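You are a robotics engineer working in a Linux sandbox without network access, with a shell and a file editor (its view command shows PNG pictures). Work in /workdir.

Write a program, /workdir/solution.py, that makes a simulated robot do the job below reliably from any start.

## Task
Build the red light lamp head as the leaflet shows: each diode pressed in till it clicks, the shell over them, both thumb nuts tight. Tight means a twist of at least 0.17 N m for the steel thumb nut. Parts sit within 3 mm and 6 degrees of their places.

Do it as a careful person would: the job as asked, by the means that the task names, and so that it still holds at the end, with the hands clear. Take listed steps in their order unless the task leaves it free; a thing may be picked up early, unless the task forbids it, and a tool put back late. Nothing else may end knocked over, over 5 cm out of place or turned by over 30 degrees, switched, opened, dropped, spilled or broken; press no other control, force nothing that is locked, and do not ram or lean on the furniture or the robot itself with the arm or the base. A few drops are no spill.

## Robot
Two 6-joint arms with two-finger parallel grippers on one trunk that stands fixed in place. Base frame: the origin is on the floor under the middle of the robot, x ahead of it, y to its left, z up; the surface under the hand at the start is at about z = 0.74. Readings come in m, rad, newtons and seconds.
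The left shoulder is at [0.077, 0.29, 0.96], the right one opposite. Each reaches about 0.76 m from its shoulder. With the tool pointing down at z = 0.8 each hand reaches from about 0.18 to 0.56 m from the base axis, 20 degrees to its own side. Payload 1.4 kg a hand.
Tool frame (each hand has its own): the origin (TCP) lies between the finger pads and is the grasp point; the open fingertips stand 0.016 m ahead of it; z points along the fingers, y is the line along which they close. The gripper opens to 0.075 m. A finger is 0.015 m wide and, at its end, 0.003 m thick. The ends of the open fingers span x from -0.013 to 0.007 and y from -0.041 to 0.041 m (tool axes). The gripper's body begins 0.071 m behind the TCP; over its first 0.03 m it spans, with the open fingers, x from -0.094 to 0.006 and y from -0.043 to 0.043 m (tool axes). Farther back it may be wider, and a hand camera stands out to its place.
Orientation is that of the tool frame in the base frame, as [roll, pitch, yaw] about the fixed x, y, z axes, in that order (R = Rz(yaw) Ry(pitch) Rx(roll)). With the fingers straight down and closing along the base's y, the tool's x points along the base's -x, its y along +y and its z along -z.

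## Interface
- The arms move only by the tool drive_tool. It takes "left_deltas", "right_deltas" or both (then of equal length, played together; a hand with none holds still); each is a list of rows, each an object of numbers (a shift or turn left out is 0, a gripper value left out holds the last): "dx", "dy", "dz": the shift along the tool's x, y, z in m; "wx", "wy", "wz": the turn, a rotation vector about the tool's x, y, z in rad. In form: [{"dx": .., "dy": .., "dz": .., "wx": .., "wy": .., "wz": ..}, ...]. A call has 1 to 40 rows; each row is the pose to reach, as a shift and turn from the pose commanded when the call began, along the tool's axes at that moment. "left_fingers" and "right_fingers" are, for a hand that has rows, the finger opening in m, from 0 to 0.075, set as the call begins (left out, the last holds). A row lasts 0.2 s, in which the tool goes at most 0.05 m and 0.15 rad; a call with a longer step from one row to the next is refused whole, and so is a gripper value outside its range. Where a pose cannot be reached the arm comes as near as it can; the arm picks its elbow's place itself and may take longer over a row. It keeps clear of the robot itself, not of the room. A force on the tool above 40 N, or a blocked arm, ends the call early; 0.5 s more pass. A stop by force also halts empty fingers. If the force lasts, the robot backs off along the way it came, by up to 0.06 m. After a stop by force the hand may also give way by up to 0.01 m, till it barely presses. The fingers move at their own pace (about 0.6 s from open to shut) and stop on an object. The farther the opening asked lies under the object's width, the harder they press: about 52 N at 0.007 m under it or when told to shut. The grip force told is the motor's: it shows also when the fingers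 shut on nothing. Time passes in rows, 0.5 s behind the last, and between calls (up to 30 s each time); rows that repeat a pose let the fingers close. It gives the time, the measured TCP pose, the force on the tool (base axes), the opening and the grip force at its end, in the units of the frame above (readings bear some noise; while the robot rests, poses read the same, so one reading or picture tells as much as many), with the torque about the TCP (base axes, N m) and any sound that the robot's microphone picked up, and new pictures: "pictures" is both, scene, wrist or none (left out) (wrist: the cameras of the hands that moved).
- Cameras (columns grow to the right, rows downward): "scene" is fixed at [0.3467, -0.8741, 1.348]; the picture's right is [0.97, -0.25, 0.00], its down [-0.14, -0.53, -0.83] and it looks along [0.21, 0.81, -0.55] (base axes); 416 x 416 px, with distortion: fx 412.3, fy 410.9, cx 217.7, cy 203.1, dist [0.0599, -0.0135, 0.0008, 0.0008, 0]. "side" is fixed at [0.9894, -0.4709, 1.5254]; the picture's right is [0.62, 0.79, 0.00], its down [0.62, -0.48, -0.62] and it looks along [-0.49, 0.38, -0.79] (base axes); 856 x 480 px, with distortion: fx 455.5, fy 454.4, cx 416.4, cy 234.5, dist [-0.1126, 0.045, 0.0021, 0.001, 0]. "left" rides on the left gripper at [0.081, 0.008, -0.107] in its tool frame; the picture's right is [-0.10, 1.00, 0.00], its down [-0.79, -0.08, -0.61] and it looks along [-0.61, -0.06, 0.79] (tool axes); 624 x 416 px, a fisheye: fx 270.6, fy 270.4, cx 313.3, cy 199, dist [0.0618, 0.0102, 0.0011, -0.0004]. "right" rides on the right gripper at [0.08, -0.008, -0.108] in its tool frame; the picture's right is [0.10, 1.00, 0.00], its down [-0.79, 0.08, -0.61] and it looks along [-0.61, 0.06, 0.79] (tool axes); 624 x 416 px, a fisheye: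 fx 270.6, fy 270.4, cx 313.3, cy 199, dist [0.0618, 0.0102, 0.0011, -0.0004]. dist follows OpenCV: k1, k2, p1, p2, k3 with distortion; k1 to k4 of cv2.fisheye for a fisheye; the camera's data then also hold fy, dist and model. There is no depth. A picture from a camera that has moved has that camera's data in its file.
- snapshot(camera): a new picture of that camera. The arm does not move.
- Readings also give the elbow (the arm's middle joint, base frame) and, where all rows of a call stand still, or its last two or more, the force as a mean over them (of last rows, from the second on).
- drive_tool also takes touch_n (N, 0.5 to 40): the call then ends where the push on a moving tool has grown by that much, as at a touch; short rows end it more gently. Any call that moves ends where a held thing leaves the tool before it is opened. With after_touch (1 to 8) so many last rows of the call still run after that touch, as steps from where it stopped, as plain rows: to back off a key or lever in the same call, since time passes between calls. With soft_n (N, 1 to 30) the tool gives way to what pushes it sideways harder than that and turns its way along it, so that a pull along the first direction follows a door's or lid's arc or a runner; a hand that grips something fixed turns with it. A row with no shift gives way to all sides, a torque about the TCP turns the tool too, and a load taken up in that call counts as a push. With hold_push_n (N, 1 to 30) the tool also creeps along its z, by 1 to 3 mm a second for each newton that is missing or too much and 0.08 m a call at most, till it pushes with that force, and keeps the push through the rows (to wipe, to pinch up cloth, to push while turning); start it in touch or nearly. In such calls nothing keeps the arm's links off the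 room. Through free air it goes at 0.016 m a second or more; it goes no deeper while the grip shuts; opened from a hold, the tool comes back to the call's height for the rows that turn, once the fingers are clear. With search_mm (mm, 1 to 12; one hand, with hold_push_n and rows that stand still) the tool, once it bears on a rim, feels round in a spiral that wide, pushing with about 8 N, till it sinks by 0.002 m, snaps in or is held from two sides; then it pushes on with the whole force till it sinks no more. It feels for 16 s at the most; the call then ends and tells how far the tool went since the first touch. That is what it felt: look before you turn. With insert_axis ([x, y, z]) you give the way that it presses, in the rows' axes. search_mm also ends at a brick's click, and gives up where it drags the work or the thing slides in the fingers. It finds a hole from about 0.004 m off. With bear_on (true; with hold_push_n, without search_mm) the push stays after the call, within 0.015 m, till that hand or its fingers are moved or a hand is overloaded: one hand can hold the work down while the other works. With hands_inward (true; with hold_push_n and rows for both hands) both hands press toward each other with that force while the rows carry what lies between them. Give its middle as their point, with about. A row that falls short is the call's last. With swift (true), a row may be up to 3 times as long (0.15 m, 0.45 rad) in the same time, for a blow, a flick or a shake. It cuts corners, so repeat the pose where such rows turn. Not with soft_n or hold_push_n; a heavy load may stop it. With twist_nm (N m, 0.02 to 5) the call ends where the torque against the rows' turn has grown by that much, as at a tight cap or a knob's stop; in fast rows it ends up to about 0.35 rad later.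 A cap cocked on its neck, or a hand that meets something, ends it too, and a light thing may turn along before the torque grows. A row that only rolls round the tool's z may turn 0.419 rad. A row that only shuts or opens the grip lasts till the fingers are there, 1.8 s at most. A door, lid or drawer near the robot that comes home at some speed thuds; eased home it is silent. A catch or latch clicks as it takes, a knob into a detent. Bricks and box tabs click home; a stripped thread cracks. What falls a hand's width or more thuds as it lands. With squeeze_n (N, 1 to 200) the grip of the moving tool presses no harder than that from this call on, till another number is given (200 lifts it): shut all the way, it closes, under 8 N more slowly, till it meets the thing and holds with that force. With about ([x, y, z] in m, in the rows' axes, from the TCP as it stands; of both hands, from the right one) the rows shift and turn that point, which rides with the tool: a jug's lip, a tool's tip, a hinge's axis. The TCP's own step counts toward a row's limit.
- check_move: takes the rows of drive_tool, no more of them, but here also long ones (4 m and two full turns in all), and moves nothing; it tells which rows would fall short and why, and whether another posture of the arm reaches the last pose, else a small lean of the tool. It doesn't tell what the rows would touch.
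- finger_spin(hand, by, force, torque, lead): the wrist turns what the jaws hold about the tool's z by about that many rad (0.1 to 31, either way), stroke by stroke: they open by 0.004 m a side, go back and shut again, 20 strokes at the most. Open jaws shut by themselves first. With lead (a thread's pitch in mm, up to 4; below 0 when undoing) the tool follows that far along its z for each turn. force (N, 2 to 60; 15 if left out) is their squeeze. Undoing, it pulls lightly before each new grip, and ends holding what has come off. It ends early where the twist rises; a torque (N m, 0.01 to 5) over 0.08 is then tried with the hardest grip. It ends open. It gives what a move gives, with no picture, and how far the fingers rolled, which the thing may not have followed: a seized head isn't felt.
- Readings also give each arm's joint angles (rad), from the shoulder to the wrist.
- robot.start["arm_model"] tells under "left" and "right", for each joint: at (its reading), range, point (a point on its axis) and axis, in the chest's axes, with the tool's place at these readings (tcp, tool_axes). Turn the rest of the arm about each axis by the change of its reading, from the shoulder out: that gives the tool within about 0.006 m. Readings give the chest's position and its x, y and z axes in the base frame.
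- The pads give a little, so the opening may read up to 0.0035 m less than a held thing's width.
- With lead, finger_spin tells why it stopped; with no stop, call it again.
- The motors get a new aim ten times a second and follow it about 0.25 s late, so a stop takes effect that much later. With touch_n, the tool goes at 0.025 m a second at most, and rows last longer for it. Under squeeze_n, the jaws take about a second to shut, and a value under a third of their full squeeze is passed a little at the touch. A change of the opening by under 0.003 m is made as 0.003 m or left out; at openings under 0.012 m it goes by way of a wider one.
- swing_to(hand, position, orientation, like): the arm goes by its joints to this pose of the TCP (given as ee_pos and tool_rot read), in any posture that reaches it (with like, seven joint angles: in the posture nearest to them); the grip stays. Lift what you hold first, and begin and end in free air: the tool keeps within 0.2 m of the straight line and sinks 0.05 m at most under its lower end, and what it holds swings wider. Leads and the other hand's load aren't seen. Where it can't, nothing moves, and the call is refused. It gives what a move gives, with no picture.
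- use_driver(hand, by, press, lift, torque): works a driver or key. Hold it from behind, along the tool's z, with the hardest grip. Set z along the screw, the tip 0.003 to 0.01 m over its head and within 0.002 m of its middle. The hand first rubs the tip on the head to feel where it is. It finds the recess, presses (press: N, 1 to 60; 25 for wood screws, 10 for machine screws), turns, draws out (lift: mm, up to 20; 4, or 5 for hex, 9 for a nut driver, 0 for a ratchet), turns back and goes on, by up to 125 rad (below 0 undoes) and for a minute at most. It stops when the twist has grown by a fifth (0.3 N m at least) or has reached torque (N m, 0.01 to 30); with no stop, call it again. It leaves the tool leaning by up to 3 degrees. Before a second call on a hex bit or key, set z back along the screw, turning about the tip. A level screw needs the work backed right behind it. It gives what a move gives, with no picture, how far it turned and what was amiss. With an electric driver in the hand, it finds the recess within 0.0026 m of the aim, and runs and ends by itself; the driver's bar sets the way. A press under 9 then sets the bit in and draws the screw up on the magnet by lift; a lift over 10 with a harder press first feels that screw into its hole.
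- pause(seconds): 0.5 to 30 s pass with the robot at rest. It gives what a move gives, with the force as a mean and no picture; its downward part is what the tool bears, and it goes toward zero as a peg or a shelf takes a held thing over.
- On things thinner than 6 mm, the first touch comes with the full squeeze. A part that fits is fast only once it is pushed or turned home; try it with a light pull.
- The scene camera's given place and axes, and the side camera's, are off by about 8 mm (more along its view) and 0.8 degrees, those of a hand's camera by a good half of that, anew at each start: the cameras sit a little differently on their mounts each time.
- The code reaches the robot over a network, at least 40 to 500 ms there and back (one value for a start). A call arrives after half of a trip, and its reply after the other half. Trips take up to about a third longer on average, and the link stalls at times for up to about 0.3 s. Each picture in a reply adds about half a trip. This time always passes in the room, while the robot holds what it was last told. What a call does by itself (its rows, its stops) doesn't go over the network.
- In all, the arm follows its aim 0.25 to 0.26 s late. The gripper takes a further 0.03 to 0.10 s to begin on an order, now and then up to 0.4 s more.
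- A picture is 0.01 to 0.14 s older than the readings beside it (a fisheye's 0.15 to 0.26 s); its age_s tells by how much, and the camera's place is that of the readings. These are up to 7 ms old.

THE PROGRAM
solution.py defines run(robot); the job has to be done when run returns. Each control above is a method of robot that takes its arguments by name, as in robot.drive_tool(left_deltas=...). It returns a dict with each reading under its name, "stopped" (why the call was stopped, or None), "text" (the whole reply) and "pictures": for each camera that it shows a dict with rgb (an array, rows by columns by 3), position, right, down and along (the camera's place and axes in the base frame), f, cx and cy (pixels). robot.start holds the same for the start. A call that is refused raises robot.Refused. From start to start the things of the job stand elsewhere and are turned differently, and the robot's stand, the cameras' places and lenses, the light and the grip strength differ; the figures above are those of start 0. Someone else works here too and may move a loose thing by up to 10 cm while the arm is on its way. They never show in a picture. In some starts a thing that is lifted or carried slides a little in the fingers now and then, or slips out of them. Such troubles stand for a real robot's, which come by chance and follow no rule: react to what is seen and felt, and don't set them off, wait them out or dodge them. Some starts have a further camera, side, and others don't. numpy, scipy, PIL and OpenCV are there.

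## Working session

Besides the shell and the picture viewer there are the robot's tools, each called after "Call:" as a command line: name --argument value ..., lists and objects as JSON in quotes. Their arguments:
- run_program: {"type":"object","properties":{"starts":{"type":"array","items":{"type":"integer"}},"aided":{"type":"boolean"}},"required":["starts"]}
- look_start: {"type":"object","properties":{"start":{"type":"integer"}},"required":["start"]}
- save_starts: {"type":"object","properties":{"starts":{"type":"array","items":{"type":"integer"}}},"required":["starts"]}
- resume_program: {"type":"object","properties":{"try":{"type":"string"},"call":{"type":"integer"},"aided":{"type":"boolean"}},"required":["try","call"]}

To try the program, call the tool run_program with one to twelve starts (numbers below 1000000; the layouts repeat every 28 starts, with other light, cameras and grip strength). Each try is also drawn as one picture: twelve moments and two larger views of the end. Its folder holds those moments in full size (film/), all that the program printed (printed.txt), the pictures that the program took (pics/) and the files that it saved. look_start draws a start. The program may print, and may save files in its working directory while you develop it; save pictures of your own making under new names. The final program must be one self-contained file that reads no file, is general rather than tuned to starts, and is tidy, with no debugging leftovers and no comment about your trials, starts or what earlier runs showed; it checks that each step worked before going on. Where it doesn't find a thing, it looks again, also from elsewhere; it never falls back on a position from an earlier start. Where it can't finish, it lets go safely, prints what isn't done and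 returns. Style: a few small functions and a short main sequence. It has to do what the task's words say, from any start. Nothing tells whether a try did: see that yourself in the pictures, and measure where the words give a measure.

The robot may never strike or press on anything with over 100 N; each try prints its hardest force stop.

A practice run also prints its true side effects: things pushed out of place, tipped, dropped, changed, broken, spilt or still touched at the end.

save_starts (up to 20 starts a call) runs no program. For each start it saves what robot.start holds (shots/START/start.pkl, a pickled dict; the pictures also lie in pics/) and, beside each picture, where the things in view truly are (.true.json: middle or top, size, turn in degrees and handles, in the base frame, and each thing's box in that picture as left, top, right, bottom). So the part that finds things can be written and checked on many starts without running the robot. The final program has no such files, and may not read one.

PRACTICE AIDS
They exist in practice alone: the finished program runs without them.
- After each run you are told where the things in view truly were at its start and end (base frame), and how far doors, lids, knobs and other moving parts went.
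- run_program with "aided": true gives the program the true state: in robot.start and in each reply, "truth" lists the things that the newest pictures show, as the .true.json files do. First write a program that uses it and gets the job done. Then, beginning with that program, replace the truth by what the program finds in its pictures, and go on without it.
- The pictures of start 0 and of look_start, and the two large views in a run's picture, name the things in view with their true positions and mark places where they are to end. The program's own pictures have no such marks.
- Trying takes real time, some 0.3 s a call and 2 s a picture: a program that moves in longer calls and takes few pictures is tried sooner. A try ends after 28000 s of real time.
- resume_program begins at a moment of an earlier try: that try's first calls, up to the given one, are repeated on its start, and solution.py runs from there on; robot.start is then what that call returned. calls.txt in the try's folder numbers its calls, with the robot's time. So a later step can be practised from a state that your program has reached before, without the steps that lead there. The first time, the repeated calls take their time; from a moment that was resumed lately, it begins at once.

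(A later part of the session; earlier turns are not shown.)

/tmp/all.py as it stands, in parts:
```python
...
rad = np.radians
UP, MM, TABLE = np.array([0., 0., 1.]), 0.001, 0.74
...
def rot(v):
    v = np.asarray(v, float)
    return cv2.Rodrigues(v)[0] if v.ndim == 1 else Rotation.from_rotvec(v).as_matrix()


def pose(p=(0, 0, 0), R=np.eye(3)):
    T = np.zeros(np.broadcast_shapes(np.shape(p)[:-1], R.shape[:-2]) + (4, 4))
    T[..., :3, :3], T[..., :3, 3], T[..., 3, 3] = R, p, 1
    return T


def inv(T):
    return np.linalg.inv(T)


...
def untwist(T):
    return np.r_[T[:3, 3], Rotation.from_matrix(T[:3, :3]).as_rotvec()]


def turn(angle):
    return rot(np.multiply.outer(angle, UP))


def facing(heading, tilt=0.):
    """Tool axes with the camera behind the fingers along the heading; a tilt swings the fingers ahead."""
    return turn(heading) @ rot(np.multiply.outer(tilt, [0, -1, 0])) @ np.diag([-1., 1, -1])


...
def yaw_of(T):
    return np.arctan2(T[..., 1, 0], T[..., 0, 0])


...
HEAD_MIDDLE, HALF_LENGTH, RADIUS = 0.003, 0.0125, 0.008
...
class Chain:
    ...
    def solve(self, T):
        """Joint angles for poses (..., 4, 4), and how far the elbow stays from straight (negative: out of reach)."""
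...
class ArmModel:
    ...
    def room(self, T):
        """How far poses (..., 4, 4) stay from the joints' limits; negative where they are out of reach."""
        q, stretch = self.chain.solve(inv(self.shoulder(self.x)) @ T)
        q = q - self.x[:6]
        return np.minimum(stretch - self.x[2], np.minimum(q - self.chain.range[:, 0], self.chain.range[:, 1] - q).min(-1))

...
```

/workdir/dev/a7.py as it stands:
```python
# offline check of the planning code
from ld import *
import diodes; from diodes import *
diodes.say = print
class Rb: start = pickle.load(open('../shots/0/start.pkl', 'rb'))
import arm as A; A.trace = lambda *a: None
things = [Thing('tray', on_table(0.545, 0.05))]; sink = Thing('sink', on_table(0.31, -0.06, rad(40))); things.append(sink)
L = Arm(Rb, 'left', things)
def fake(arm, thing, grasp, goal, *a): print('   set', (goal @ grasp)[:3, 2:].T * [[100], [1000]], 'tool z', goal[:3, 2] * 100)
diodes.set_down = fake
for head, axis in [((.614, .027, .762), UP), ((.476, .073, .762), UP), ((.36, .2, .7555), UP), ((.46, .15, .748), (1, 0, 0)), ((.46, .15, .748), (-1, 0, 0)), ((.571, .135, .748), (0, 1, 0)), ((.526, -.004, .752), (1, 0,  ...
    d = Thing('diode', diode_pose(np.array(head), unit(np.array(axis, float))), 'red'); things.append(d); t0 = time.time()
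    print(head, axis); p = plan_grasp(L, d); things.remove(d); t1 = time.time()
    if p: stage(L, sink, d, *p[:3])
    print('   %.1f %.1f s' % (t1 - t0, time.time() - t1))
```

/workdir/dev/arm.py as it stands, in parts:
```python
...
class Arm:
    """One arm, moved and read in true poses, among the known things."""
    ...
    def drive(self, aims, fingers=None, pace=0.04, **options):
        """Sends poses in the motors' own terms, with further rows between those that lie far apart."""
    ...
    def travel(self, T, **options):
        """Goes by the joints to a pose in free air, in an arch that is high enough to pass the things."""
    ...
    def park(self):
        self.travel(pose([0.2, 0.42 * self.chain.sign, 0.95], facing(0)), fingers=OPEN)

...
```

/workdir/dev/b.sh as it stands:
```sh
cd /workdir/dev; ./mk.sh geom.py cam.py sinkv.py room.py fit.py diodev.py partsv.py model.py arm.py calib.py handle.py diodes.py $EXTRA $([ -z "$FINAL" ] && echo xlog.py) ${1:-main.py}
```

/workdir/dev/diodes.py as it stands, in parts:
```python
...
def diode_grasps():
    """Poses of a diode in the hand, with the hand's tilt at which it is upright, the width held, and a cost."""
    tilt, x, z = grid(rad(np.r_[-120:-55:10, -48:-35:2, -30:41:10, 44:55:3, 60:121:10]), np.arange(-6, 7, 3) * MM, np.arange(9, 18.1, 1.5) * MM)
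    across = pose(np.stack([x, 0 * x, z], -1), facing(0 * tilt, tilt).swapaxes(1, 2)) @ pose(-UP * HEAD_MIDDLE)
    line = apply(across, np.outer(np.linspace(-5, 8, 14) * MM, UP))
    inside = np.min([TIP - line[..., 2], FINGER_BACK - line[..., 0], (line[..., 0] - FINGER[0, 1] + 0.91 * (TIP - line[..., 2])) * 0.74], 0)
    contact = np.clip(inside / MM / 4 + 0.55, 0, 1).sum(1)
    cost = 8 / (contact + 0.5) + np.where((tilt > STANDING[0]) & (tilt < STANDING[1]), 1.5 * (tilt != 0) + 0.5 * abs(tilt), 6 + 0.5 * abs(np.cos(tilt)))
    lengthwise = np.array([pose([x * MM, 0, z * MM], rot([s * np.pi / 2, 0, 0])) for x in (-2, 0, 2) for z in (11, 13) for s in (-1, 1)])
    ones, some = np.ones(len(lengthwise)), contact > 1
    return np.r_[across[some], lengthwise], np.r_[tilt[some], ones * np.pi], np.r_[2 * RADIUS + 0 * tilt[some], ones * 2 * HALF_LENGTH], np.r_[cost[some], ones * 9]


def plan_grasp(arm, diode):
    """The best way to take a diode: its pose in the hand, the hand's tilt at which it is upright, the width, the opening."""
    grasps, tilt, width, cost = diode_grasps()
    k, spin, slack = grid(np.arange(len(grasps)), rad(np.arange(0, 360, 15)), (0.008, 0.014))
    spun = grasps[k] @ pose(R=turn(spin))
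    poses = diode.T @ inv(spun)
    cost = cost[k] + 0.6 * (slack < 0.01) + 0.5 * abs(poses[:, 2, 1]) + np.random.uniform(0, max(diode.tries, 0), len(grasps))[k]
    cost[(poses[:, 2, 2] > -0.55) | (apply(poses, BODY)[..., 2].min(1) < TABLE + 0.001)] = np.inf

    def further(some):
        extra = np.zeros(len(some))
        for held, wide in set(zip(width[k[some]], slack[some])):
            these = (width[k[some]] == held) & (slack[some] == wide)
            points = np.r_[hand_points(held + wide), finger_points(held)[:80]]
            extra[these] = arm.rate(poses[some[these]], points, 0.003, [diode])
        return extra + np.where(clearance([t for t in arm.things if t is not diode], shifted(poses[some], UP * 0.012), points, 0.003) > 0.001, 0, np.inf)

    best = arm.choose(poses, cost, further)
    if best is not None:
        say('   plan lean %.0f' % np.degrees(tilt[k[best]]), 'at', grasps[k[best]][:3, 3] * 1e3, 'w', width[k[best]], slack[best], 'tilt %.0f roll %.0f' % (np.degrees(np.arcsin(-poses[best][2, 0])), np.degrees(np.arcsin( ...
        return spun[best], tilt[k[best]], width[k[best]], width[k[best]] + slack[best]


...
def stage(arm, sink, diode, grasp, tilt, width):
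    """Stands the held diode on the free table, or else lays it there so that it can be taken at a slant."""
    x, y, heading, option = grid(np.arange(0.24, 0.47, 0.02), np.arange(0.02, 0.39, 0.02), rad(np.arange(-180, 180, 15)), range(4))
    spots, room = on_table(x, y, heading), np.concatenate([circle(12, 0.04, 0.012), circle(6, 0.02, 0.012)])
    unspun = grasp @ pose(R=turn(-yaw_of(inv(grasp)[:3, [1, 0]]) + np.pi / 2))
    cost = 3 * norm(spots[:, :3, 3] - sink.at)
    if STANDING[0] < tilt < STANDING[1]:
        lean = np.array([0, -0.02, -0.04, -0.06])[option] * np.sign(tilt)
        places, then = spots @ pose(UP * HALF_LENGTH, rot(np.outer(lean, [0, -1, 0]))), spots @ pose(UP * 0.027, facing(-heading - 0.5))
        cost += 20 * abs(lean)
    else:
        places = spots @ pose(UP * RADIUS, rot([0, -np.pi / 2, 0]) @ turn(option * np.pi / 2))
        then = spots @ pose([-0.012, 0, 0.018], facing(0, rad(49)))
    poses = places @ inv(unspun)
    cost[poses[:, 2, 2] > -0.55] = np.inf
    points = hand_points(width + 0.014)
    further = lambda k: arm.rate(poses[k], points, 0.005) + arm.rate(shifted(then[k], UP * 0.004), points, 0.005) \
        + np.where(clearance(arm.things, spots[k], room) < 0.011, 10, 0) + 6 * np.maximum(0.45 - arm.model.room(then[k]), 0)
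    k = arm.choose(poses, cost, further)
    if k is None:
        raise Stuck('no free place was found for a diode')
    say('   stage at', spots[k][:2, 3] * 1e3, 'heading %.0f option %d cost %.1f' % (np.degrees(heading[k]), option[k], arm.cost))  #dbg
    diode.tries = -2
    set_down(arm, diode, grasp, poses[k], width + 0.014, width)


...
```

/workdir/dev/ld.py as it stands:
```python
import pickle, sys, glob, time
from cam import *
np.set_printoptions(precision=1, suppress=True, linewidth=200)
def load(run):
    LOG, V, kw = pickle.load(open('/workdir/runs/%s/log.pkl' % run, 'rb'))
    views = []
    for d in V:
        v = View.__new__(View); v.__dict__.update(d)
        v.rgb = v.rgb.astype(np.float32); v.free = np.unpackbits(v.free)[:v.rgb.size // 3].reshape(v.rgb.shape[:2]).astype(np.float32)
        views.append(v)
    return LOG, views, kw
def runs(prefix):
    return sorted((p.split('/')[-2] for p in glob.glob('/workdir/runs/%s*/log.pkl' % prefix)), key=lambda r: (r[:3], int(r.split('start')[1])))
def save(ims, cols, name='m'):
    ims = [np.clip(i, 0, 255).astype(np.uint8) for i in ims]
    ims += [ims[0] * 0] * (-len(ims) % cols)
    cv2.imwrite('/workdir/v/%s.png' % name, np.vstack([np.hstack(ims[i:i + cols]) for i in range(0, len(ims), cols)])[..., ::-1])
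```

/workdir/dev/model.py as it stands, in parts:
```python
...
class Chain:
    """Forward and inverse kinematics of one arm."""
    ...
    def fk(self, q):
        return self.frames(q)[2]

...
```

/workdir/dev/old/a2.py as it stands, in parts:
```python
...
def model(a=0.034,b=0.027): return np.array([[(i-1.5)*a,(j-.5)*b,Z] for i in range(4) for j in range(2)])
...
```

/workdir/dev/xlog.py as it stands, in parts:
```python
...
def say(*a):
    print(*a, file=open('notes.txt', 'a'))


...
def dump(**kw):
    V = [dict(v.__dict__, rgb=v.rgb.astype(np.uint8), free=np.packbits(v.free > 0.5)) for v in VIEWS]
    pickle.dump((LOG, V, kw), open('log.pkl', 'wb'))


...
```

```bash
cd /workdir/dev && python3 - <<'E'
s=open('diodes.py').read()
s=s.replace("""    cost = 8 / (contact + 0.5) + np.where(""","""    cost = 8 / (contact + 0.5) + (tilt == 0) * (200 * abs(x) + 9 * (z < 0.011)) + np.where(""")
s=s.replace("""    spun = grasps[k] @ pose(R=turn(spin))
    poses = diode.T @ inv(spun)
""","""    spun = diode.T @ pose(R=turn(spin))
    poses = spun @ inv(grasps[k])
""")
s=s.replace("""        return spun[best], tilt[k[best]]""","""        diode.T = spun[best]
        return grasps[k[best]], tilt[k[best]]""")
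s=s.replace("""    unspun = grasp @ pose(R=turn(-yaw_of(inv(grasp)[:3, [1, 0]]) + np.pi / 2))
""","")
s=s.replace("inv(unspun)","inv(grasp)")
s=s.replace("""        places, then = spots @ pose(UP * HALF_LENGTH, rot(np.outer(lean, [0, -1, 0]))), spots @ pose(UP * 0.027, facing(-heading - 0.5))
""","""        places = spots @ pose(UP * HALF_LENGTH, rot(np.outer(lean, [0, -1, 0])))
        then = pose(spots[:, :3, 3] + UP * 0.027, facing(np.arctan2(y - arm.chain.base[1], x - arm.chain.base[0])))
""")
open('diodes.py','w').write(s)
E
python3 a7.py
```

```text
(0.614, 0.027, 0.762) [0. 0. 1.]
   plan lean 40 at [ 4.9  0.  14.3] w 0.016 0.014 tilt 40 roll 0 cost 2.5 of 2.7
   stage at [300.  40.] heading 30 option 0 cost 0.5
   set [[  0.    0.  100. ]
 [300.   40.  752.5]] tool z [ 55.7  32.1 -76.6]
   0.2 0.1 s
(0.476, 0.073, 0.762) [0. 0. 1.]
   plan lean 0 at [ 0.  0. 15.] w 0.016 0.014 tilt -0 roll 0 cost 0.8 of 0.9
   stage at [280.  20.] heading -30 option 3 cost 0.3
   set [[  0.    0.  100. ]
 [280.   20.  752.5]] tool z [   0.    0. -100.]
   0.1 0.1 s
(0.36, 0.2, 0.7555) [0. 0. 1.]
   plan lean 0 at [ 0.  0. 15.] w 0.016 0.014 tilt -0 roll 0 cost 0.8 of 0.9
   stage at [280.  20.] heading 15 option 0 cost 0.3
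   set [[  0.    0.  100. ]
 [280.   20.  752.5]] tool z [   0.    0. -100.]
   0.1 0.0 s
(0.46, 0.15, 0.748) (1, 0, 0)
   plan lean 90 at [ 0.  0. 12.] w 0.016 0.014 tilt -0 roll -1 cost 6.6 of 6.7
   stage at [300.  40.] heading -120 option 2 cost 0.6
   set [[ 50.   86.6   0. ]
 [300.   40.  748. ]] tool z [   0.   -0. -100.]
   0.1 0.1 s
(0.46, 0.15, 0.748) (-1, 0, 0)
   plan lean -40 at [ 4.1  0.  11.3] w 0.016 0.014 tilt 50 roll -1 cost 2.7 of 3.0
   stage at [260.  20.] heading 30 option 2 cost 1.6
   set [[ -3.5  -2.   99.9]
 [260.   20.  752.5]] tool z [-53.  -30.6 -79.1]
   0.1 0.3 s
(0.571, 0.135, 0.748) (0, 1, 0)
   plan lean -40 at [ 1.1  0.  14.3] w 0.016 0.014 tilt 50 roll -1 cost 2.6 of 2.9
   stage at [260.  20.] heading 30 option 0 cost 0.7
   set [[ -0.   -0.  100. ]
 [260.   20.  752.5]] tool z [-55.7 -32.1 -76.6]
   0.1 0.1 s
(0.526, -0.004, 0.752) (1, 0, 0)
   plan lean 180 at [ 2.  0. 13.] w 0.025 0.014 tilt 46 roll 0 cost 9.0 of 9.4
   stage at [280.  20.] heading -105 option 3 cost 0.4
   set [[ 25.9  96.6   0. ]
 [280.   20.  748. ]] tool z [   0.    0. -100.]
   0.2 0.0 s
(0.539, -0.005, 0.759) (0, -0.57, 0.82)
   plan lean 50 at [-0.7  0.  15.4] w 0.016 0.014 tilt 16 roll 8 cost 2.8 of 3.0
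   stage at [280.  20.] heading -90 option 0 cost 0.5
   set [[  0.   -0.  100. ]
 [280.   20.  752.5]] tool z [  0.  -76.6 -64.3]
   0.1 0.1 s
```

```bash
cd /workdir/dev && ./b.sh
```

```text
built 1360
```

Call:
run_program --starts '[0,2,3]' --aided true

```text
start 0: the program ran to its end; ended at 421 s after 246 calls; force stops 0; side effects: none; picture: runs/025_start0/film.png
truly, at the start (base frame, m): lamp heat sink middle [0.477, -0.133, 0.767], turned 15.0 degrees; lamp shell middle [0.55, -0.342, 0.751], turned 0.0 degrees; red diode middle [0.416, 0.026, 0.748], turned -159.0 degrees; black diode middle [0.539, -0.003, 0.756], turned 38.0 degrees; black diode middle [0.451, 0.103, 0.752], turned -85.0 degrees; red diode middle [0.46, 0.14, 0.748], turned 74.0 degrees; red diode middle [0.571, 0.13, 0.748], turned -66.0 degrees; black diode middle [0.468, -0.004, 0.756], turned -147.0 degrees; black diode middle [0.614, 0.027, 0.759], turned -90.0 degrees; red diode middle [0.614, 0.073, 0.759], turned -90.0 degrees; steel thumb nut middle [0.587, -0.412, 0.751], turned 17.0 degrees; steel thumb nut middle [0.485, -0.262, 0.747], turned -152.0 degrees; diode tray middle [0.545, 0.05, 0.746], turned -90.0 degrees; shell tray middle [0.55, -0.37, 0.746], turned -90.0 degrees
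truly, at the end (base frame, m): lamp heat sink middle [0.301, -0.068, 0.767], turned 30.0 degrees; lamp shell middle [0.55, -0.342, 0.751], turned 0.0 degrees; red diode middle [0.416, 0.026, 0.748], turned -159.0 degrees; black diode middle [0.539, -0.003, 0.756], turned 38.0 degrees; black diode middle [0.451, 0.103, 0.752], turned -85.0 degrees; red diode middle [0.46, 0.14, 0.748], turned 74.0 degrees; red diode middle [0.571, 0.13, 0.748], turned -66.0 degrees; black diode middle [0.468, -0.004, 0.756], turned -147.0 degrees; black diode middle [0.614, 0.027, 0.759], turned -90.0 degrees; red diode middle [0.614, 0.073, 0.759], turned -90.0 degrees; steel thumb nut middle [0.587, -0.412, 0.751], turned 17.0 degrees; steel thumb nut middle [0.485, -0.262, 0.747], turned -152.0 degrees; diode tray middle [0.545, 0.05, 0.746], turned -90.0 degrees; shell tray middle [0.55, -0.37, 0.746], turned -90.0 degrees; leaflet middle [0.805, -0.282, 0.873], turned -83.0 degrees
Not done: a red diode is not in its socket

start 2: the program ran to its end; ended at 580 s after 340 calls; force stops 0; side effects: none; picture: runs/025_start2/film.png
truly, at the start (base frame, m): lamp heat sink middle [0.468, -0.046, 0.767], turned 172.0 degrees; lamp shell middle [0.5, -0.242, 0.751], turned 0.0 degrees; red diode middle [0.498, 0.203, 0.756], turned -118.0 degrees; black diode middle [0.395, 0.14, 0.756], turned -48.0 degrees; black diode middle [0.44, 0.097, 0.752], turned -92.0 degrees; red diode middle [0.552, 0.24, 0.748], turned -170.0 degrees; red diode middle [0.501, 0.097, 0.756], turned -147.0 degrees; black diode middle [0.396, 0.19, 0.756], turned -83.0 degrees; black diode middle [0.564, 0.127, 0.759], turned -90.0 degrees; red diode middle [0.564,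 0.173, 0.759], turned -90.0 degrees; steel thumb nut middle [0.534, -0.15, 0.747], turned 61.0 degrees; steel thumb nut middle [0.54, -0.316, 0.751], turned -90.0 degrees; diode tray middle [0.495, 0.15, 0.746], turned -90.0 degrees; shell tray middle [0.5, -0.27, 0.746], turned -90.0 degrees
truly, at the end (base frame, m): lamp heat sink middle [0.309, -0.029, 0.767], turned -150.0 degrees; lamp shell middle [0.5, -0.242, 0.751], turned 0.0 degrees; red diode middle [0.498, 0.202, 0.756], turned -119.0 degrees; black diode middle [0.395, 0.14, 0.756], turned -49.0 degrees; black diode middle [0.44, 0.096, 0.752], turned -92.0 degrees; red diode middle [0.244, 0.024, 0.748], turned -101.0 degrees; red diode middle [0.501, 0.097, 0.756], turned -145.0 degrees; black diode middle [0.396, 0.19, 0.756], turned -83.0 degrees; black diode middle [0.564, 0.126, 0.759], turned -90.0 degrees; red diode middle [0.564, 0.172, 0.759], turned -90.0 degrees; steel thumb nut middle [0.534, -0.15, 0.747], turned 61.0 degrees; steel thumb nut middle [0.54, -0.316, 0.751], turned -90.0 degrees; diode tray middle [0.495, 0.149, 0.746], turned -90.0 degrees; leaflet middle [0.776, 0.031, 0.873], turned -80.0 degrees; shell tray middle [0.5, -0.27, 0.746], turned -90.0 degrees
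Not done: a red diode is not in its socket

start 3: the program ran to its end; ended at 425 s after 231 calls; force stops 0; side effects: none; picture: runs/025_start3/film.png
truly, at the start (base frame, m): lamp heat sink middle [0.465, -0.046, 0.767], turned -134.0 degrees; lamp shell middle [0.494, -0.232, 0.751], turned 6.0 degrees; red diode middle [0.462, 0.095, 0.755], turned -68.0 degrees; black diode middle [0.362, 0.208, 0.748], turned 178.0 degrees; black diode middle [0.307, 0.113, 0.748], turned -126.0 degrees; red diode middle [0.518, 0.127, 0.759], turned -90.0 degrees; red diode middle [0.396, 0.17, 0.756], turned 48.0 degrees; black diode middle [0.533, 0.23, 0.748], turned -72.0 degrees; black diode middle [0.564, 0.127, 0.759], turned -90.0 degrees; red diode middle [0.564, 0.173, 0.759], turned -90.0 degrees; steel thumb nut middle [0.415, -0.303, 0.751], turned 164.0 degrees; steel thumb nut middle [0.568, -0.282, 0.751], turned -164.0 degrees; diode tray middle [0.495, 0.15, 0.746], turned -90.0 degrees; shell tray middle [0.497, -0.26, 0.746], turned -84.0 degrees
truly, at the end (base frame, m): lamp heat sink middle [0.32, -0.044, 0.767], turned -139.0 degrees; lamp shell middle [0.494, -0.232, 0.751], turned 6.0 degrees; red diode middle [0.462, 0.095, 0.755], turned -68.0 degrees; black diode middle [0.362, 0.208, 0.748], turned 178.0 degrees; black diode middle [0.307, 0.113, 0.748], turned -126.0 degrees; red diode middle [0.518, 0.127, 0.759], turned -90.0 degrees; red diode middle [0.396, 0.17, 0.756], turned 48.0 degrees; black diode middle [0.533, 0.23, 0.748], turned -72.0 degrees; black diode middle [0.564, 0.127, 0.759], turned -90.0 degrees; red diode middle [0.564, 0.173, 0.759], turned -90.0 degrees; steel thumb nut middle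 [0.415, -0.303, 0.751], turned 164.0 degrees; steel thumb nut middle [0.568, -0.282, 0.751], turned -164.0 degrees; diode tray middle [0.495, 0.15, 0.746], turned -90.0 degrees; shell tray middle [0.497, -0.26, 0.746], turned -84.0 degrees; leaflet middle [0.757, -0.077, 0.873], turned -86.0 degrees
Not done: a red diode is not in its socket
```

```bash
cd /workdir/runs && cut -c1-250 025_start0/notes.txt | head -70; echo; cut -c1-250 025_start2/notes.txt | head -80
```

```text
cal [8, 8] [np.float64(0.83), np.float64(0.77)] [ 471.6 -133.1] 15.335080431119883
   travel missed [0.8 5.  4.5] [465.6  67.4 892.3] [31.1 35.  78.2 43.3 97.  18.2] 0
tray 0.91 0.66 [538.   52.2]
survey [('r', 453, 141, 746, 1.01), ('b', 611, 27, 755, 0.95), ('r', 564, 131, 747, 0.95), ('r', 614, 73, 752, 1.02), ('b', 534, -3, 753, 0.9), ('r', 409, 25, 745, 0.89), ('b', 462, -4, 754, 0.75), ('b', 444, 104, 749, 0.74)]
dish 0.92 0.76 [ 544.3 -370.3]
shell 0.77 [ 545.2 -342.5  752.1]
nut 0.52 0.92 [ 480.8 -262.6  746.3]
nut 0.46 0.95 [ 584.4 -412.9  752.3]
   take: seen shift [0.  0.  0.7] miss [-1.4  0.2  0.5  0.1 -0.   0. ] F [ 2.4  0.6 -0.2]
   [t=143.6 sink] ['stopped in row 4 (right hand): the force on the tool changed by as much as was asked']
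   down: miss [-3.1 -0.2 -0.5 -0.2 -0.6 -0.1] dz 0.5 F [-3.2 -1.2 -0.8]
bench [293.  -68.4 740. ] 30.091387586157868 0.3228972311093564
   travel missed [-0.1  0.9  6. ] [ 151.1 -126.8  872.9] [ 51.8 -51.7 167.3  19.6  70.7 -30.2] 0.45
   travel missed [-36.5 -37.3  52.1] [201.7 -75.7 875. ] [ 79.9  -6.  143.4  26.7 141.5  78.6] 0.45
   travel missed [16.5 96.4 80.3] [ 271.3 -179.7  897.7] [ -5.8 -12.8 155.1  23.9  48.9  94. ] 0
   travel missed [264.3 203.4 131.4] [ 200. -420.  950.] [-32.7 -10.9 121.7  68.3  90.7 -32.8] 0.45
   travel missed [52.9 27.7 17.8] [ 151.3 -105.3  853.5] [ 84.7  59.   47.8  81.  105.   -9.8] 0
   travel missed [   2.9 -112.6   20.2] [203.4  30.8 869.7] [ 66.1 -15.2 157.2 -15.8  97.1   2.1] 0.45
   travel missed [ 3.5  3.  23.8] [202.8 -84.9 866.2] [ 83.8  26.1 104.1  34.4 139.3  77.7] 0.45
   travel missed [-101.9  -99.9  -22.2] [321.4  18.6 903.6] [27.6 30.1 96.6 59.1 54.4 93.7] 0
recal [(11, 1.0), (12, 0.95)]
   travel missed [-194.  -133.3   51.7] [412.5  34.  795. ] [ 42.4  40.2  93.   32.2 115.7  64. ] 0
   travel missed [-206.7 -122.    48.7] [425.   22.3 798.2] [ 39.8  38.6  95.8  20.  102.5  27.8] 0
   travel missed [-209.4 -104.4   51.6] [427.7   4.9 795.4] [40.  42.3 89.4 23.2 95.8 14.8] 0
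   no diode
   travel missed [ -95.3 -251.6   99.7] [462.1 158.3 792.9] [ 26.3  44.1  86.9  48.  120.7  92.1] 0.05
   travel missed [ -94.6 -264.4  100.8] [467.8 170.6 795.1] [ 19.8  42.7  87.4  46.  108.7  84.4] 0
   travel missed [ -90.5 -259.1  107.2] [462.6 166.8 787.4] [16.8 43.6 87.7 42.4 98.4 65.3] 0
   no diode
   travel missed [-204.5 -249.2  111.4] [576.6 156.2 781.2] [  8.7  69.1  43.6  63.1  80.9 101.4] 0.05
   travel missed [-240.  -207.4   82.4] [578.5 124.4 794.5] [ 16.8  55.5  66.8  28.8  75.4 -26.8] 0.05
   travel missed [-249.6 -178.3   70.4] [572.8 106.8 801. ] [ 19.6  64.   46.9  48.5  76.3 -35.4] 0
   no diode
   travel missed [-307.  -180.    35.7] [606.7  85.3 811.8] [ 20.7  68.   38.2  44.3  81.5 -15.8] 0
   travel missed [-312.6 -149.2   31.4] [606.3  61.4 807.6] [ 22.5  68.   39.9  40.2  80.1 -16.8] 0
   travel missed [-327.6 -146.    34.5] [620.7  56.7 805.2] [ 22.1  62.7  53.9  23.2  80.2 -12.3] 0.05
   no diode
   travel missed [ -71.4 -209.   -57.3] [364.4 119.6 897.2] [29.3 22.7 94.8 53.8 92.6 26.4] 0
   travel missed [-193.3 -165.2  -39.9] [486.3  75.8 879.8] [ 35.4  49.5  57.4  70.2  95.6 -94.8] 0
   travel missed [-153.8 -149.1  -48. ] [429.9 164.5 864.5] [16.6 34.2 85.6 55.9 92.3 53.3] 0
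   travel missed [-196.9 -165.8  -36.7] [489.6  73.6 884.8] [  36.2   47.3   61.    67.5   98.6 -101.4] 0
   travel missed [-194.4 -170.   -33.4] [496.1  79.2 877. ] [  34.7   49.    59.3   67.8   96.9 -101.3] 0
tray 0.73 0.55 [532.5  50. ]
survey [('r', 408, 25, 747, 0.99), ('b', 427, -4, 768, 0.71), ('b', 443, -4, 757, 0.67)]
   travel missed [-170.4  -97.8   -9.7] [426.   60.4 797. ] [31.1 45.  82.7 50.8 97.8 95.4] 0
   travel missed [-168.3  -52.1   -0.2] [418.1  26.8 805.9] [ 33.6  40.3  90.   33.8  65.5 -60. ] 0.05
   travel missed [-162.4  -49.1  -11.5] [412.2  23.8 817.3] [ 37.3  42.7  81.7  45.8  72.5 -66.5] 0
d0 t=235 v57 red [408.5  25.6 746.8] tilt 90 az 111 m 0.97 tries 0 ('true', [-7.5, -0.4, -1.2], 90)
   plan lean -40 at [ 4.1  0.  17.3] w 0.016 0.008 tilt 48 roll 14 cost 4.8 of 5.4
   travel missed [-142.1  -59.    14.2] [401.5  34.3 788.6] [ 34.6  28.9 134.1 -34.9  71.7 -33.1] 0.1
   take: seen shift [ 0.9 -1.   0.8] miss [ -32.3 -125.8  -44.   -20.9   23.1   20.2] F [-0.1 -0.9 -1.4]
   travel missed [-144.1  -64.1   39.1] [427.7   8.8 795.2] [ 41.5  38.9  97.1  15.1 104.1  26.9] 0.1
   travel missed [-140.5  -53.3   36.8] [396.8  21.5 809.9] [ 33.4  36.1  97.9  28.3  58.9 -62.2] 0.05
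   travel missed [-144.1  -66.8   43.4] [428.6  17.9 801.3] [ 38.5  36.  101.2  10.7  93.2   6.4] 0.05
d0 t=260 v61 red [411.1  26.4 746.5] tilt 90 az 111 m 0.94 tries 1 ('true', [-4.9, 0.4, -1.5], 90)
   plan lean -40 at [ 4.1  0.  17.3] w 0.016 0.008 tilt 48 roll 14 cost 4.8 of 6.1
   travel missed [-130.8  -53.    47.2] [404.   35.1 788.3] [ 34.4  29.1 133.8 -34.9  71.9 -32.9] 0.1
   not there
   travel missed [-166.6  -87.8   37.7] [390.6  54.7 892.9] [36.1 33.5 79.3 55.7 93.  21.2] 0.05
   travel missed [-132.2 -122.    97.1] [408.3 147.6 879. ] [ 34.1  25.8  97.3  54.3  97.5 -91.8] 0
   travel missed [-100.  -159.8  168.2] [455.9 242.7 859.8] [  7.6  31.   91.1  52.9  72.6 -81.5] 0
   travel missed [ -92.8 -148.7  164.4] [393.6 276.  895.9] [  3.2  13.5 107.3  50.4  73.1 -69.1] 0
   travel missed [ -95.3 -206.5  212.1] [514.7 290.6 863.2] [ -2.8  40.8  75.1  56.2  63.4 -78.1] 0
tray 0.91 0.64 [535.4  51.5]
survey [('r', 407, 27, 748, 0.98)]
   travel missed [-145.   -64.2   36.7] [423.9  10.8 801.1] [ 41.3  39.   94.6  20.3 103.8  29.3] 0
   travel missed [-147.1  -71.9   43.2] [445.6   7.6 796. ] [37.2 66.  43.5 64.1 89.7  5. ] 0
   travel missed [-134.8  -43.5   37.6] [391.4  23.  796.7] [ 34.   39.2  95.1  33.4  59.1 -71.5] 0.05
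d0 t=291 v70 red [406.4  26.4 748.9] tilt 90 az 109 m 1.01 tries 0 ('true', [-9.6, 0.4, 0.9], 90)
   plan lean -38 at [ 1.2  0.  14.4] w 0.016 0.008 tilt 52 roll -1 cost 3.2 of 3.3

cal [8, 7] [np.float64(0.92), np.float64(0.89)] [471.1 -47.5] -8.57412134135017
tray 0.87 0.64 [499.  149.8]
survey [('r', 559, 239, 748, 0.99), ('r', 503, 202, 756, 0.88), ('b', 401, 190, 757, 0.85), ('r', 505, 97, 758, 0.85), ('b', 400, 140, 757, 0.85), ('b', 445, 96, 754, 0.81), ('b', 569, 126, 755, 1.01), ('r', 576, 175, 753, 1.01), ('r', 543, 232, 760,
dish 0.93 0.85 [ 501.9 -272.8]
shell 0.77 [ 502.6 -245.2  751.3]
nut 0.51 0.89 [ 543.5 -320.1  751.1]
nut 0.49 0.59 [ 538.6 -152.2  745.2]
   take: seen shift [0.  0.  0.8] miss [-0.2 -0.5  0.2  0.1 -0.3  0.1] F [-1.3 -0.6  0.6]
   [t=147.7 sink] ['stopped in row 4 (right hand): the force on the tool changed by as much as was asked']
   down: miss [-2.3 -0.4 -1.1  0.3 -0.5  0.3] dz 1.1 F [ 0.  -1.2 -3.4]
bench [312.5 -29.2 740. ] 29.67490314671471 0.38506260739702264
   travel missed [37.8 -9.8  3.4] [168.7 -88.5 872.9] [ 58.3 -36.3 163.8   6.3  75.1 -23.7] 0
   travel missed [26.6 -3.  -7.2] [219.3 -37.4 875. ] [ 79.6   2.1 135.4  25.7 141.5  79.4] 0.45
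   travel missed [44.7 19.3 12.6] [ 299.6 -142.9  890.1] [  3.4  -1.  148.9  19.4  46.7 105.7] 0
   travel missed [100.1  20.7  60.6] [ 200. -420.  950.] [-33.7 -12.2 122.7  68.8  90.7 -32.3] 0
   travel missed [ 3.7 -4.2 24.9] [158.8 -44.4 859.4] [ 81.4  49.8  68.8  81.7 105.6 -10.9] 0.45
   travel missed [ 4.3 -3.6 15.6] [221.   69.  869.7] [ 52.9 -20.3 162.7 -11.2  85.9  -5. ] 0.45
   travel missed [ 3.1 -3.6 17.6] [339.   56.9 903.6] [19.5 32.9 93.8 68.8 53.7 86.2] 0.45
recal [(11, 0.95), (10, 0.95)]
   travel missed [  5.2 -13.9  19.3] [521.3  70.  806.4] [24.3 45.5 84.8 20.9 82.4 -8.1] 0.05
   travel missed [  4.2 -13.5  17.8] [501.2  80.1 809.8] [ 19.   60.4  53.6  69.4  54.1 -91.2] 0
   travel missed [  6.2 -12.6  16. ] [503.8 115.8 802.5] [ 23.7  59.2  56.   71.2 109.3 100.4] 0.05
d0 t=210 v40 red [505.8  96.2 755.1] tilt 31 az 88 m 0.88 tries 0 ('true', [4.8, -0.8, -0.9], 31)
   plan lean 0 at [ 0.  0. 15.] w 0.016 0.014 tilt 31 roll -1 cost 0.8 of 1.2
   travel missed [  5.3 -15.2  16.7] [506.  103.9 796. ] [ 17.1  52.6  71.7  48.8  57.8 -69.9] 0.05
   take: seen shift [-0.   0.1 -0.1] miss [-14.8   0.8  -1.5   0.3  -3.5   1.2] F [0.5 0.3 0.3]
   travel missed [  6.9 -16.2  12.8] [496.2 165.1 803.9] [ 15.1  49.8  73.2  58.2  70.3 -84.7] 0.05
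   travel missed [  7.1 -16.9   9.9] [526.8 218.2 799.8] [ 13.   52.6  69.8  56.2 114.2  81.3] 0.05
   travel missed [  6.8 -15.3   8.2] [503.2 208.1 805.8] [ 11.9  35.2 102.8  15.7  94.2  11.7] 0
d0 t=238 v44 red [503.1 202.8 755.1] tilt 36 az -93 m 0.81 tries 0 ('true', [5.1, -0.2, -0.9], 35)
   plan lean 0 at [ 0.  0. 15.] w 0.016 0.014 tilt 36 roll 0 cost 0.8 of 1.7
   travel missed [  8.  -14.7  11.3] [502.6 194.1 795.3] [ 19.6  59.7  59.2  75.7 121.7 110.3] 0.05
   take: seen shift [-1.5  0.2  0. ] miss [ 7.9 -2.9 -9.8  1.3  4.1  0.6] F [ 3.  -2.9  0.7]
   travel missed [  7.  -18.3  14.1] [600.9 169.8 795.4] [13.3 62.8 52.3 42.8 94.5 14.8] 0.1
   travel missed [  6.7 -16.9  13.7] [560.2 156.8 797.9] [ 11.8  68.4  39.3  71.4  63.5 -81.1] 0.05
   travel missed [  6.4 -16.2  13. ] [570.6 173.2 815.6] [  6.5  65.1  43.7  72.2  81.9 105.5] 0.05
d0 t=266 v48 red [567. 171. 760.] tilt 0 az 0 m 0.82 tries 0 ('true', [3.0, -2.0, 1.0], 0)
   plan lean 0 at [ 0.  0. 15.] w 0.016 0.014 tilt -0 roll 0 cost 0.8 of 0.9
   travel missed [  7.2 -15.4  13.8] [567. 171. 803.] [  8.6  68.6  38.4  75.6  87.8 103.2] 0
   take: seen shift [-1.3 -2.7 -0.5] miss [13.  -0.4 -5.6 -0.   4.   1.1] F [ 1.5 -1.6  0.5]
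   travel missed [  8.7 -16.4   7. ] [545.7 259.6 796.9] [  3.1  58.9  57.5  64.6 100.8  83.1] 0.05
   travel missed [  7.6 -14.2   7.3] [558.4 222.4 808.8] [  6.7  46.4  80.9  28.8  80.5 -14.3] 0
   travel missed [  5.8 -14.2  10.2] [535.4 204.6 815. ] [   4.8   66.7   40.    85.5   57.6 -108.2] 0.05
d0 t=288 v52 red [557.2 237.1 749.1] tilt 90 az -172 m 0.86 tries 0 ('true', [5.2, -2.9, 1.1], 90)
   plan lean -40 at [ 4.1  0.  15.8] w 0.016 0.014 tilt 47 roll -16 cost 3.5 of 4.0
   travel missed [  6.7 -15.8   7.3] [547.3 239.4 789.9] [  4.4  37.7 119.  -26.3  88.1  21. ] 0.1
   take: seen shift [-0.5  0.9 -0.3] miss [  1.4 -13.4   0.6   2.4  -0.2  -2.7] F [-1.2 -0.2  0.4]
   stage at [260.  40.] heading 45 option 1 cost 0.8
   travel missed [  7.5 -14.6  14.5] [267.7  47.7 782.6] [ 25.4  44.7 109.5  43.2  50.7  66.8] 0.24
   down: miss [  9.  -17.3  -1.7   2.2   1.4   2.1] dz 7.0 F [-0.8 -0.3  0.5]
   travel missed [  7.1 -13.6  19.5] [291.8  -9.9 815.7] [ 51.9  27.9 108.9  27.3  92.4  15.3] 0.16
   travel missed [  5.8 -13.9  16.6] [262.8  12.7 810.6] [ 46.3  27.6 111.3  42.4  58.4 -86.8] 0.05
d0 t=324 v55 red [266.3  17.  752.5] tilt 0 az 0 m 0.98 tries -2 ('true', [3.3, 0.0, -0.5], 0)
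   plan lean 0 at [ 0.  0. 15.] w 0.016 0.014 tilt -0 roll 0 cost 0.8 of 0.9
   travel missed [  7.  -15.1  17.2] [266.3  17.  795.5] [ 58.1  34.1 104.7  43.8  87.3 -57.2] 0.1
   take: seen shift [ 0.2  0.1 -0. ] miss [-10.1  11.5 -15.   -3.6  -2.8   0.3] F [ 0.4 -1.6  9.5]
   travel missed [  6.7 -13.4  18.5] [251.4   7.4 811.8] [ 49.6  17.1 129.6  10.8  66.9 -36.3] 0.1
   travel missed [  6.8 -15.   17.7] [297.2  27.6 813.2] [ 47.2  29.6 106.   47.3 102.2  91.1] 0.45
d0 t=344 v58 red [265.9  16.9 752.1] tilt 0 az 0 m 0.97 tries 1 ('true', [2.9, -0.1, -0.9], 0)
   plan lean 0 at [ 0.  0. 15.] w 0.016 0.014 tilt -0 roll 0 cost 1.4 of 1.5
   travel missed [  7.7 -15.3  18.3] [265.9  16.9 795.1] [ 45.1  29.4 112.9  40.3  87.3  94.7] 0.05
   take: seen shift [0.5 0.2 0.1] miss [ 12.2 -12.1 -15.3   3.3   3.7   0.2] F [ 0.9 -0.3  9.7]
   travel missed [  6.8 -16.1  16.2] [274.4  51.9 778.2] [ 36.7  26.9 124.6  29.7  80.8 103.7] 0.16
   travel missed [  7.  -13.6  18.6] [248.1   8.  809.5] [ 48.6  18.1 128.9  13.2  62.4 -45.3] 0.45
d0 t=363 v61 red [247.6  22.2 748.7] tilt 90 az 168 m 1.02 tries 2 ('true', [3.6, -0.8, 0.7], 90)
   plan lean -90 at [-3.  0. 12.] w 0.016 0.014 tilt 0 roll -1 cost 6.6 of 6.9
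   travel missed [  7.5 -14.9  16.6] [244.8  23.  788.7] [ 49.3  33.4 107.9  40.5  86.3  39. ] 0.45
   take: seen shift [ 0.3 -0.   0. ] miss [ -7.1 -12.9 -13.2   3.8  -2.    0.1] F [ 3.5 -0.4 11.9]
   travel missed [  6.1 -16.6  17.8] [530.6 108.5 799.4] [ 22.8  53.3  68.9  42.1 102.8  38.7] 0.16
   travel missed [  5.7 -15.   16.8] [518.5  70.9 803.7] [ 20.4  50.9  74.3  36.8  60.5 -50.3] 0
   travel missed [  6.9 -13.9  17.9] [487.5  63.6 812.6] [ 28.8  58.5  54.5  70.9  76.2 -96.5] 0
d0 t=387 v65 red [505.6  95.  754.3] tilt 32 az 88 m 0.87 tries 1 ('true', [4.6, -2.0, -1.7], 31)
   plan lean 0 at [ 0.  0. 15.] w 0.016 0.014 tilt 32 roll -1 cost 1.1 of 1.3
   travel missed [  7.1 -15.9  17. ] [505.9 102.9 795. ] [ 16.9  52.7  72.   48.4  56.7 -70.5] 0.05
   take: seen shift [-0.7 -0.9  0.5] miss [-14.4   1.6  -0.7  -0.5  -3.2   0.7] F [ 2.  -0.5 -1. ]
   travel missed [  6.5 -15.7  13.1] [533.9 173.  799.4] [14.  56.7 61.6 51.2 85.4 -9.7] 0.05
   travel missed [  6.7 -13.6  10.7] [520.9 210.4 812. ] [ 16.2  59.   56.   75.4 120.  104.5] 0.05
   travel missed [  6.6 -15.6  12.5] [494.8 176.4 790.3] [  10.7   53.9   69.5   64.9   62.3 -102.6] 0.1
d0 t=414 v69 red [502.5 202.6 754.4] tilt 37 az -89 m 0.83 tries 1 ('true', [4.5, 0.6, -1.6], 35)
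   plan lean 0 at [ 0.  0. 15.] w 0.016 0.014 tilt 37 roll 1 cost 0.9 of 2.4
```

```bash
cd /workdir/runs && ls 025_start2; grep -n -i "short\|reach\|clear" 025_start2/calls.txt | head; sed -n 95,112p 025_start2/calls.txt | cut -c1-200; cd ../dev; python3 - <<'E'
from ld import *
LOG,V,kw=load('025_start2')
from model import *
st=pickle.load(open('../shots/2/start.pkl','rb'))
for i,l in enumerate(LOG):
    if l['aim'] is None: continue
    c=Chain(st,l['side'])
    if 140<l['clock']<200: print(i,l['side'],round(l['clock'],1),c.fk(l['q'])[:3,3]*1e3,np.degrees(l['q']), 'prev aim', l['aim'][:3,3]*1e3)
E
```

```text
calls.txt
film
film.png
log.pkl
notes.txt
pics
printed.txt
solution.py
95 193.8 s drive_tool
96 193.9 s snapshot
97 199.4 s drive_tool
98 199.5 s snapshot
99 202.8 s drive_tool
100 202.9 s snapshot
101 209.6 s drive_tool
102 209.7 s snapshot
103 217.5 s drive_tool
104 217.5 s snapshot
105 218.6 s drive_tool
106 219.4 s drive_tool
107 220.2 s drive_tool
108 221.0 s drive_tool
109 222.6 s drive_tool
110 223.3 s drive_tool
111 224.1 s drive_tool
112 224.9 s drive_tool
40 right 141.4 [468.1 -41.4 770.1] [29.4 67.4 47.8 63.5 91.  39.4] prev aim [467.4 -40.8 769.9]
41 right 143.0 [468.8 -41.5 793. ] [29.4 66.2 45.  67.6 91.2 39.5] prev aim [467.4 -40.8 769.9]
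42 right 145.2 [306.6 -24.3 785.3] [46.6 40.6 95.1 42.9 91.3 18.4] prev aim [467.4 -40.8 799.9]
43 right 146.4 [307.2 -23.7 773.8] [46.6 41.7 96.1 40.3 91.4 18.4] prev aim [305.2 -24.2 789.7]
44 right 147.7 [307.4 -23.4 770.8] [46.6 42.4 95.8 40.2 91.3 18.4] prev aim [305.2 -24.3 775.7]
45 right 149.1 [306.7 -24.5 770.5] [46.6 42.4 95.9 40.3 91.3 18. ] prev aim [307.5 -23.6 770.7]
46 right 150.9 [305.5 -25.8 805.1] [46.6 38.4 93.9 46.7 91.3 18. ] prev aim [307.5 -23.6 770.7]
47 right 152.7 [328.3  -1.2 829.7] [45.1 37.5 88.7 49.3 93.3 44.3] prev aim [305.1 -25.4 805.2]
48 left 155.4 [194.6 409.4 947.7] [-33.  -10.7 121.9  71.4  88.4 -31.5] prev aim [196.9 409.2 947.2]
49 right 160.2 [ 304.1 -122.4  872.9] [  20.    16.1  115.6   58.2   46.6 -107.1] prev aim [328.8  -2.7 828.8]
50 right 162.0 [202.5 -93.8 878.2] [ 46.9 -21.6 150.2  20.7  66.4 -47.5] prev aim [ 303.9 -123.   872.4]
51 right 166.0 [240.6 -33.9 871.7] [ 73.9   2.5 138.3  12.  137.9  52.5] prev aim [164.1 -82.9 876.9]
52 right 170.7 [ 341.  -120.9  901.4] [  9.7   9.9 125.7  37.4  56.1  96.3] prev aim [214.1 -30.8 878.8]
53 right 175.2 [ 298.1 -399.5 1009.4] [-12.3   0.5  98.1  76.3 100.2 -23.1] prev aim [ 295.5 -140.9  889. ]
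54 left 180.4 [200.6  70.8 884.9] [ 83.    9.9 126.   48.  117.7 -61.7] prev aim [196.9 409.2 947.2]
55 left 183.8 [167.4 -36.8 887.4] [ 81.3  44.9  70.1  80.9 106.1 -12.4] prev aim [199.7  68.9 887.5]
56 left 188.1 [225.4  69.6 874.8] [ 50.5 -23.4 162.8 -11.7  81.9  -5.7] prev aim [163.4 -33.1 863.6]
57 left 193.8 [343.4  55.5 926.8] [19.1 32.9 90.9 71.8 51.3 83. ] prev aim [220.8  73.8 859.2]
58 left 199.4 [525.1  61.  821.2] [24.3 44.5 82.7 21.6 79.  -6.9] prev aim [339.8  59.  908.9]
```

```bash
cd /workdir/dev && cat > x2.py <<'E'
from diodes import *
def run(robot):
    np.random.seed(1)
    things = []
    left, right = Arm(robot, 'left', things), Arm(robot, 'right', things)
    left.park()
    right.travel(pose([0.3, -0.2, 0.9], facing(0)))
    out = []
    arm = right
    for i in range(500):
        while True:
            h, t, r = np.random.uniform(-1, 1, 3) * [2.6, 0.9, 0.25]
            T = pose(np.random.uniform([0.13, -0.45, 0.76], [0.34, 0.1, 0.95]), facing(h, t) @ rot([r, 0, 0]))
            if arm.model.room(T) > 0.03: break
        q0, q1 = arm.chain.solve(arm.aim)[0], arm.chain.solve(T)[0]
        rows = [untwist(inv(arm.aim) @ arm.chain.fk(q0 + (q1 - q0) * s)) for s in (0.34, 0.67, 1)]
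        try: txt = robot.check_move(right_deltas=[dict(zip(('dx', 'dy', 'dz', 'wx', 'wy', 'wz'), r.tolist())) for r in rows])['text']
        except robot.Refused as e: txt = 'REFUSED ' + str(e)
        out.append((T, q1, txt))
    pickle.dump(out, open('probe.pkl', 'wb'))
    T = arm.chain.fk(rad([58.3, -36.3, 163.8, 6.3, 75.1, -23.7]))
    r = arm.travel(T)
    say(r['text']); say({k: v for k, v in r.items() if k not in ('text', 'pictures', 'truth')})
    r = arm.drive([arm.aim] * 2); say(r['text'])
E
./b.sh x2.py
```

```text
built 1357
```

Call:
run_program --starts '[2]' --aided true

```text
start 2: the program ran to its end; ended at 48 s after 504 calls; force stops 0; side effects: none; picture: runs/026_start2/film.png
truly, at the start (base frame, m): lamp heat sink middle [0.468, -0.046, 0.767], turned 172.0 degrees; lamp shell middle [0.5, -0.242, 0.751], turned 0.0 degrees; red diode middle [0.498, 0.203, 0.756], turned -118.0 degrees; black diode middle [0.395, 0.14, 0.756], turned -48.0 degrees; black diode middle [0.44, 0.097, 0.752], turned -92.0 degrees; red diode middle [0.552, 0.24, 0.748], turned -170.0 degrees; red diode middle [0.501, 0.097, 0.756], turned -147.0 degrees; black diode middle [0.396, 0.19, 0.756], turned -83.0 degrees; black diode middle [0.564, 0.127, 0.759], turned -90.0 degrees; red diode middle [0.564, 0.173, 0.759], turned -90.0 degrees; steel thumb nut middle [0.534, -0.15, 0.747], turned 61.0 degrees; steel thumb nut middle [0.54, -0.316, 0.751], turned -90.0 degrees; diode tray middle [0.495, 0.15, 0.746], turned -90.0 degrees; shell tray middle [0.5, -0.27, 0.746], turned -90.0 degrees
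truly, at the end (base frame, m): lamp heat sink middle [0.468, -0.046, 0.767], turned 172.0 degrees; lamp shell middle [0.5, -0.242, 0.751], turned 0.0 degrees; red diode middle [0.498, 0.203, 0.756], turned -118.0 degrees; black diode middle [0.395, 0.14, 0.756], turned -48.0 degrees; black diode middle [0.44, 0.097, 0.752], turned -92.0 degrees; red diode middle [0.552, 0.24, 0.748], turned -170.0 degrees; red diode middle [0.501, 0.097, 0.756], turned -147.0 degrees; black diode middle [0.396, 0.19, 0.756], turned -83.0 degrees; black diode middle [0.564, 0.127, 0.759], turned -90.0 degrees; red diode middle [0.564, 0.173, 0.759], turned -90.0 degrees; steel thumb nut middle [0.534, -0.15, 0.747], turned 61.0 degrees; steel thumb nut middle [0.54, -0.316, 0.751], turned -90.0 degrees; shell tray middle [0.5, -0.27, 0.746], turned -90.0 degrees; diode tray middle [0.495, 0.15, 0.746], turned -90.0 degrees
```

```bash
cd /workdir/dev && cut -c1-600 ../runs/026_start2/notes.txt; python3 - <<'E'
import pickle, re, collections, numpy as np
out=pickle.load(open('../runs/026_start2/probe.pkl','rb'))
c=collections.Counter(re.sub(r'-?\d+\.?\d*','#',t) for _,_,t in out)
for k,v in c.most_common(12): print(v,k[:500])
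E
```

```text
clock: 47.4
left_ee_pos: [0.2012, 0.4214, 0.9531]
left_tool_rot: [3.133, 0.007, -3.135]
left_ft_force: [0.1, -0.3, -0.7]
left_moment: [0.02, 0.01, 0.01]
left_opening: 0.075
left_grip_force: 0.0
left_joint angles: [-0.578, -0.197, 0.0, 2.11, 1.22, 1.574, -0.572]
left_elbow: [0.0328, 0.2832, 1.2191]
right_ee_pos: [0.1654, -0.0799, 0.8828]
right_tool_rot: [-2.941, 0.836, -1.513]
right_ft_force: [-0.6, -1.9, 1.3]
right_moment: [-0.05, 0.05, 0.03]
right_opening: 0.075
right_grip_force: 0.0
right_joint angles: [1.021, -0.646, 0.0, 2.847, 0.115, 1.316, -0.407]
right_elbow: [-0.012, -0.418, 1.171]
right joints allow a turn about the tool's z of: [1.396, 0.0]
chest position: [0.0, -0.0001, 0.96]
chest axes: [[1.0, 0.0, 0.0], [0.0, 1.0, 0.0], [0.0, 0.0, 1.0]]
{'stopped': None, 'clock': 47.4, 'left_ee_pos': [0.2012, 0.4214, 0.9531], 'left_tool_rot': [3.133, 0.007, -3.135], 'left_ft_force': [0.1, -0.3, -0.7], 'left_moment': [0.02, 0.01, 0.01], 'left_opening': 0.075, 'left_grip_force': 0.0, 'left_joint angles': [-0.578, -0.197, 0.0, 2.11, 1.22, 1.574, -0.572], 'left_elbow': [0.0328, 0.2832, 1.2191], 'right_ee_pos': [0.1654, -0.0799, 0.8828], 'right_tool_rot': [-2.941, 0.836, -1.513], 'right_ft_force': [-0.6, -1.9, 1.3], 'right_moment': [-0.05, 0.05, 0.03], 'right_opening': 0.075, 'right_grip_force': 0.0, 'right_joint angles': [1.021, -0.646, 0.0, 2.84
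clock: 48.4
left_ee_pos: [0.2012, 0.4214, 0.9531]
left_tool_rot: [3.133, 0.007, -3.135]
left_ft_force: [0.3, 0.1, 0.4]
left_mean force: [0.06, -0.17, -0.08]
left_moment: [-0.01, 0.01, 0.01]
left_opening: 0.075
left_grip_force: 0.1
left_joint angles: [-0.578, -0.197, 0.0, 2.11, 1.22, 1.574, -0.572]
left_elbow: [0.0328, 0.2832, 1.2191]
right_ee_pos: [0.1656, -0.0794, 0.8826]
right_tool_rot: [-2.941, 0.838, -1.513]
right_ft_force: [0.7, -0.1, 1.8]
right_mean force: [0.16, -0.1, 1.18]
right_moment: [-0.02, 0.04, -0.01]
right_opening: 0.075
right_grip_force: 0.0
right_joint angles: [1.021, -0.642, 0.0, 2.848, 0.11, 1.314, -0.407]
right_elbow: [-0.012, -0.418, 1.171]
right joints allow a turn about the tool's z of: [1.396, 0.0]
chest position: [0.0, -0.0001, 0.96]
chest axes: [[1.0, 0.0, 0.0], [0.0, 1.0, 0.0], [0.0, 0.0, 1.0]]
359 every row is in reach
68 right hand would fall short: row # (row #: the arm would meet the robot's body; short by # m and # rad; no clear posture reaches the last pose from here)
44 right hand would fall short: row # (row #: the arm would meet the robot's body; short by # m and # rad; no clear posture reaches the last pose from here; it does with the tool turned by [#, #, #] rad about the base axes)
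25 right hand would fall short: row #, # (row #: the arm would meet the robot's body; short by # m and # rad; no clear posture reaches the last pose from here)
4 right hand would fall short: row #, # (row #: the arm would meet the robot's body; short by # m and # rad; no clear posture reaches the last pose from here; it does with the tool turned by [#, #, #] rad about the base axes)
```

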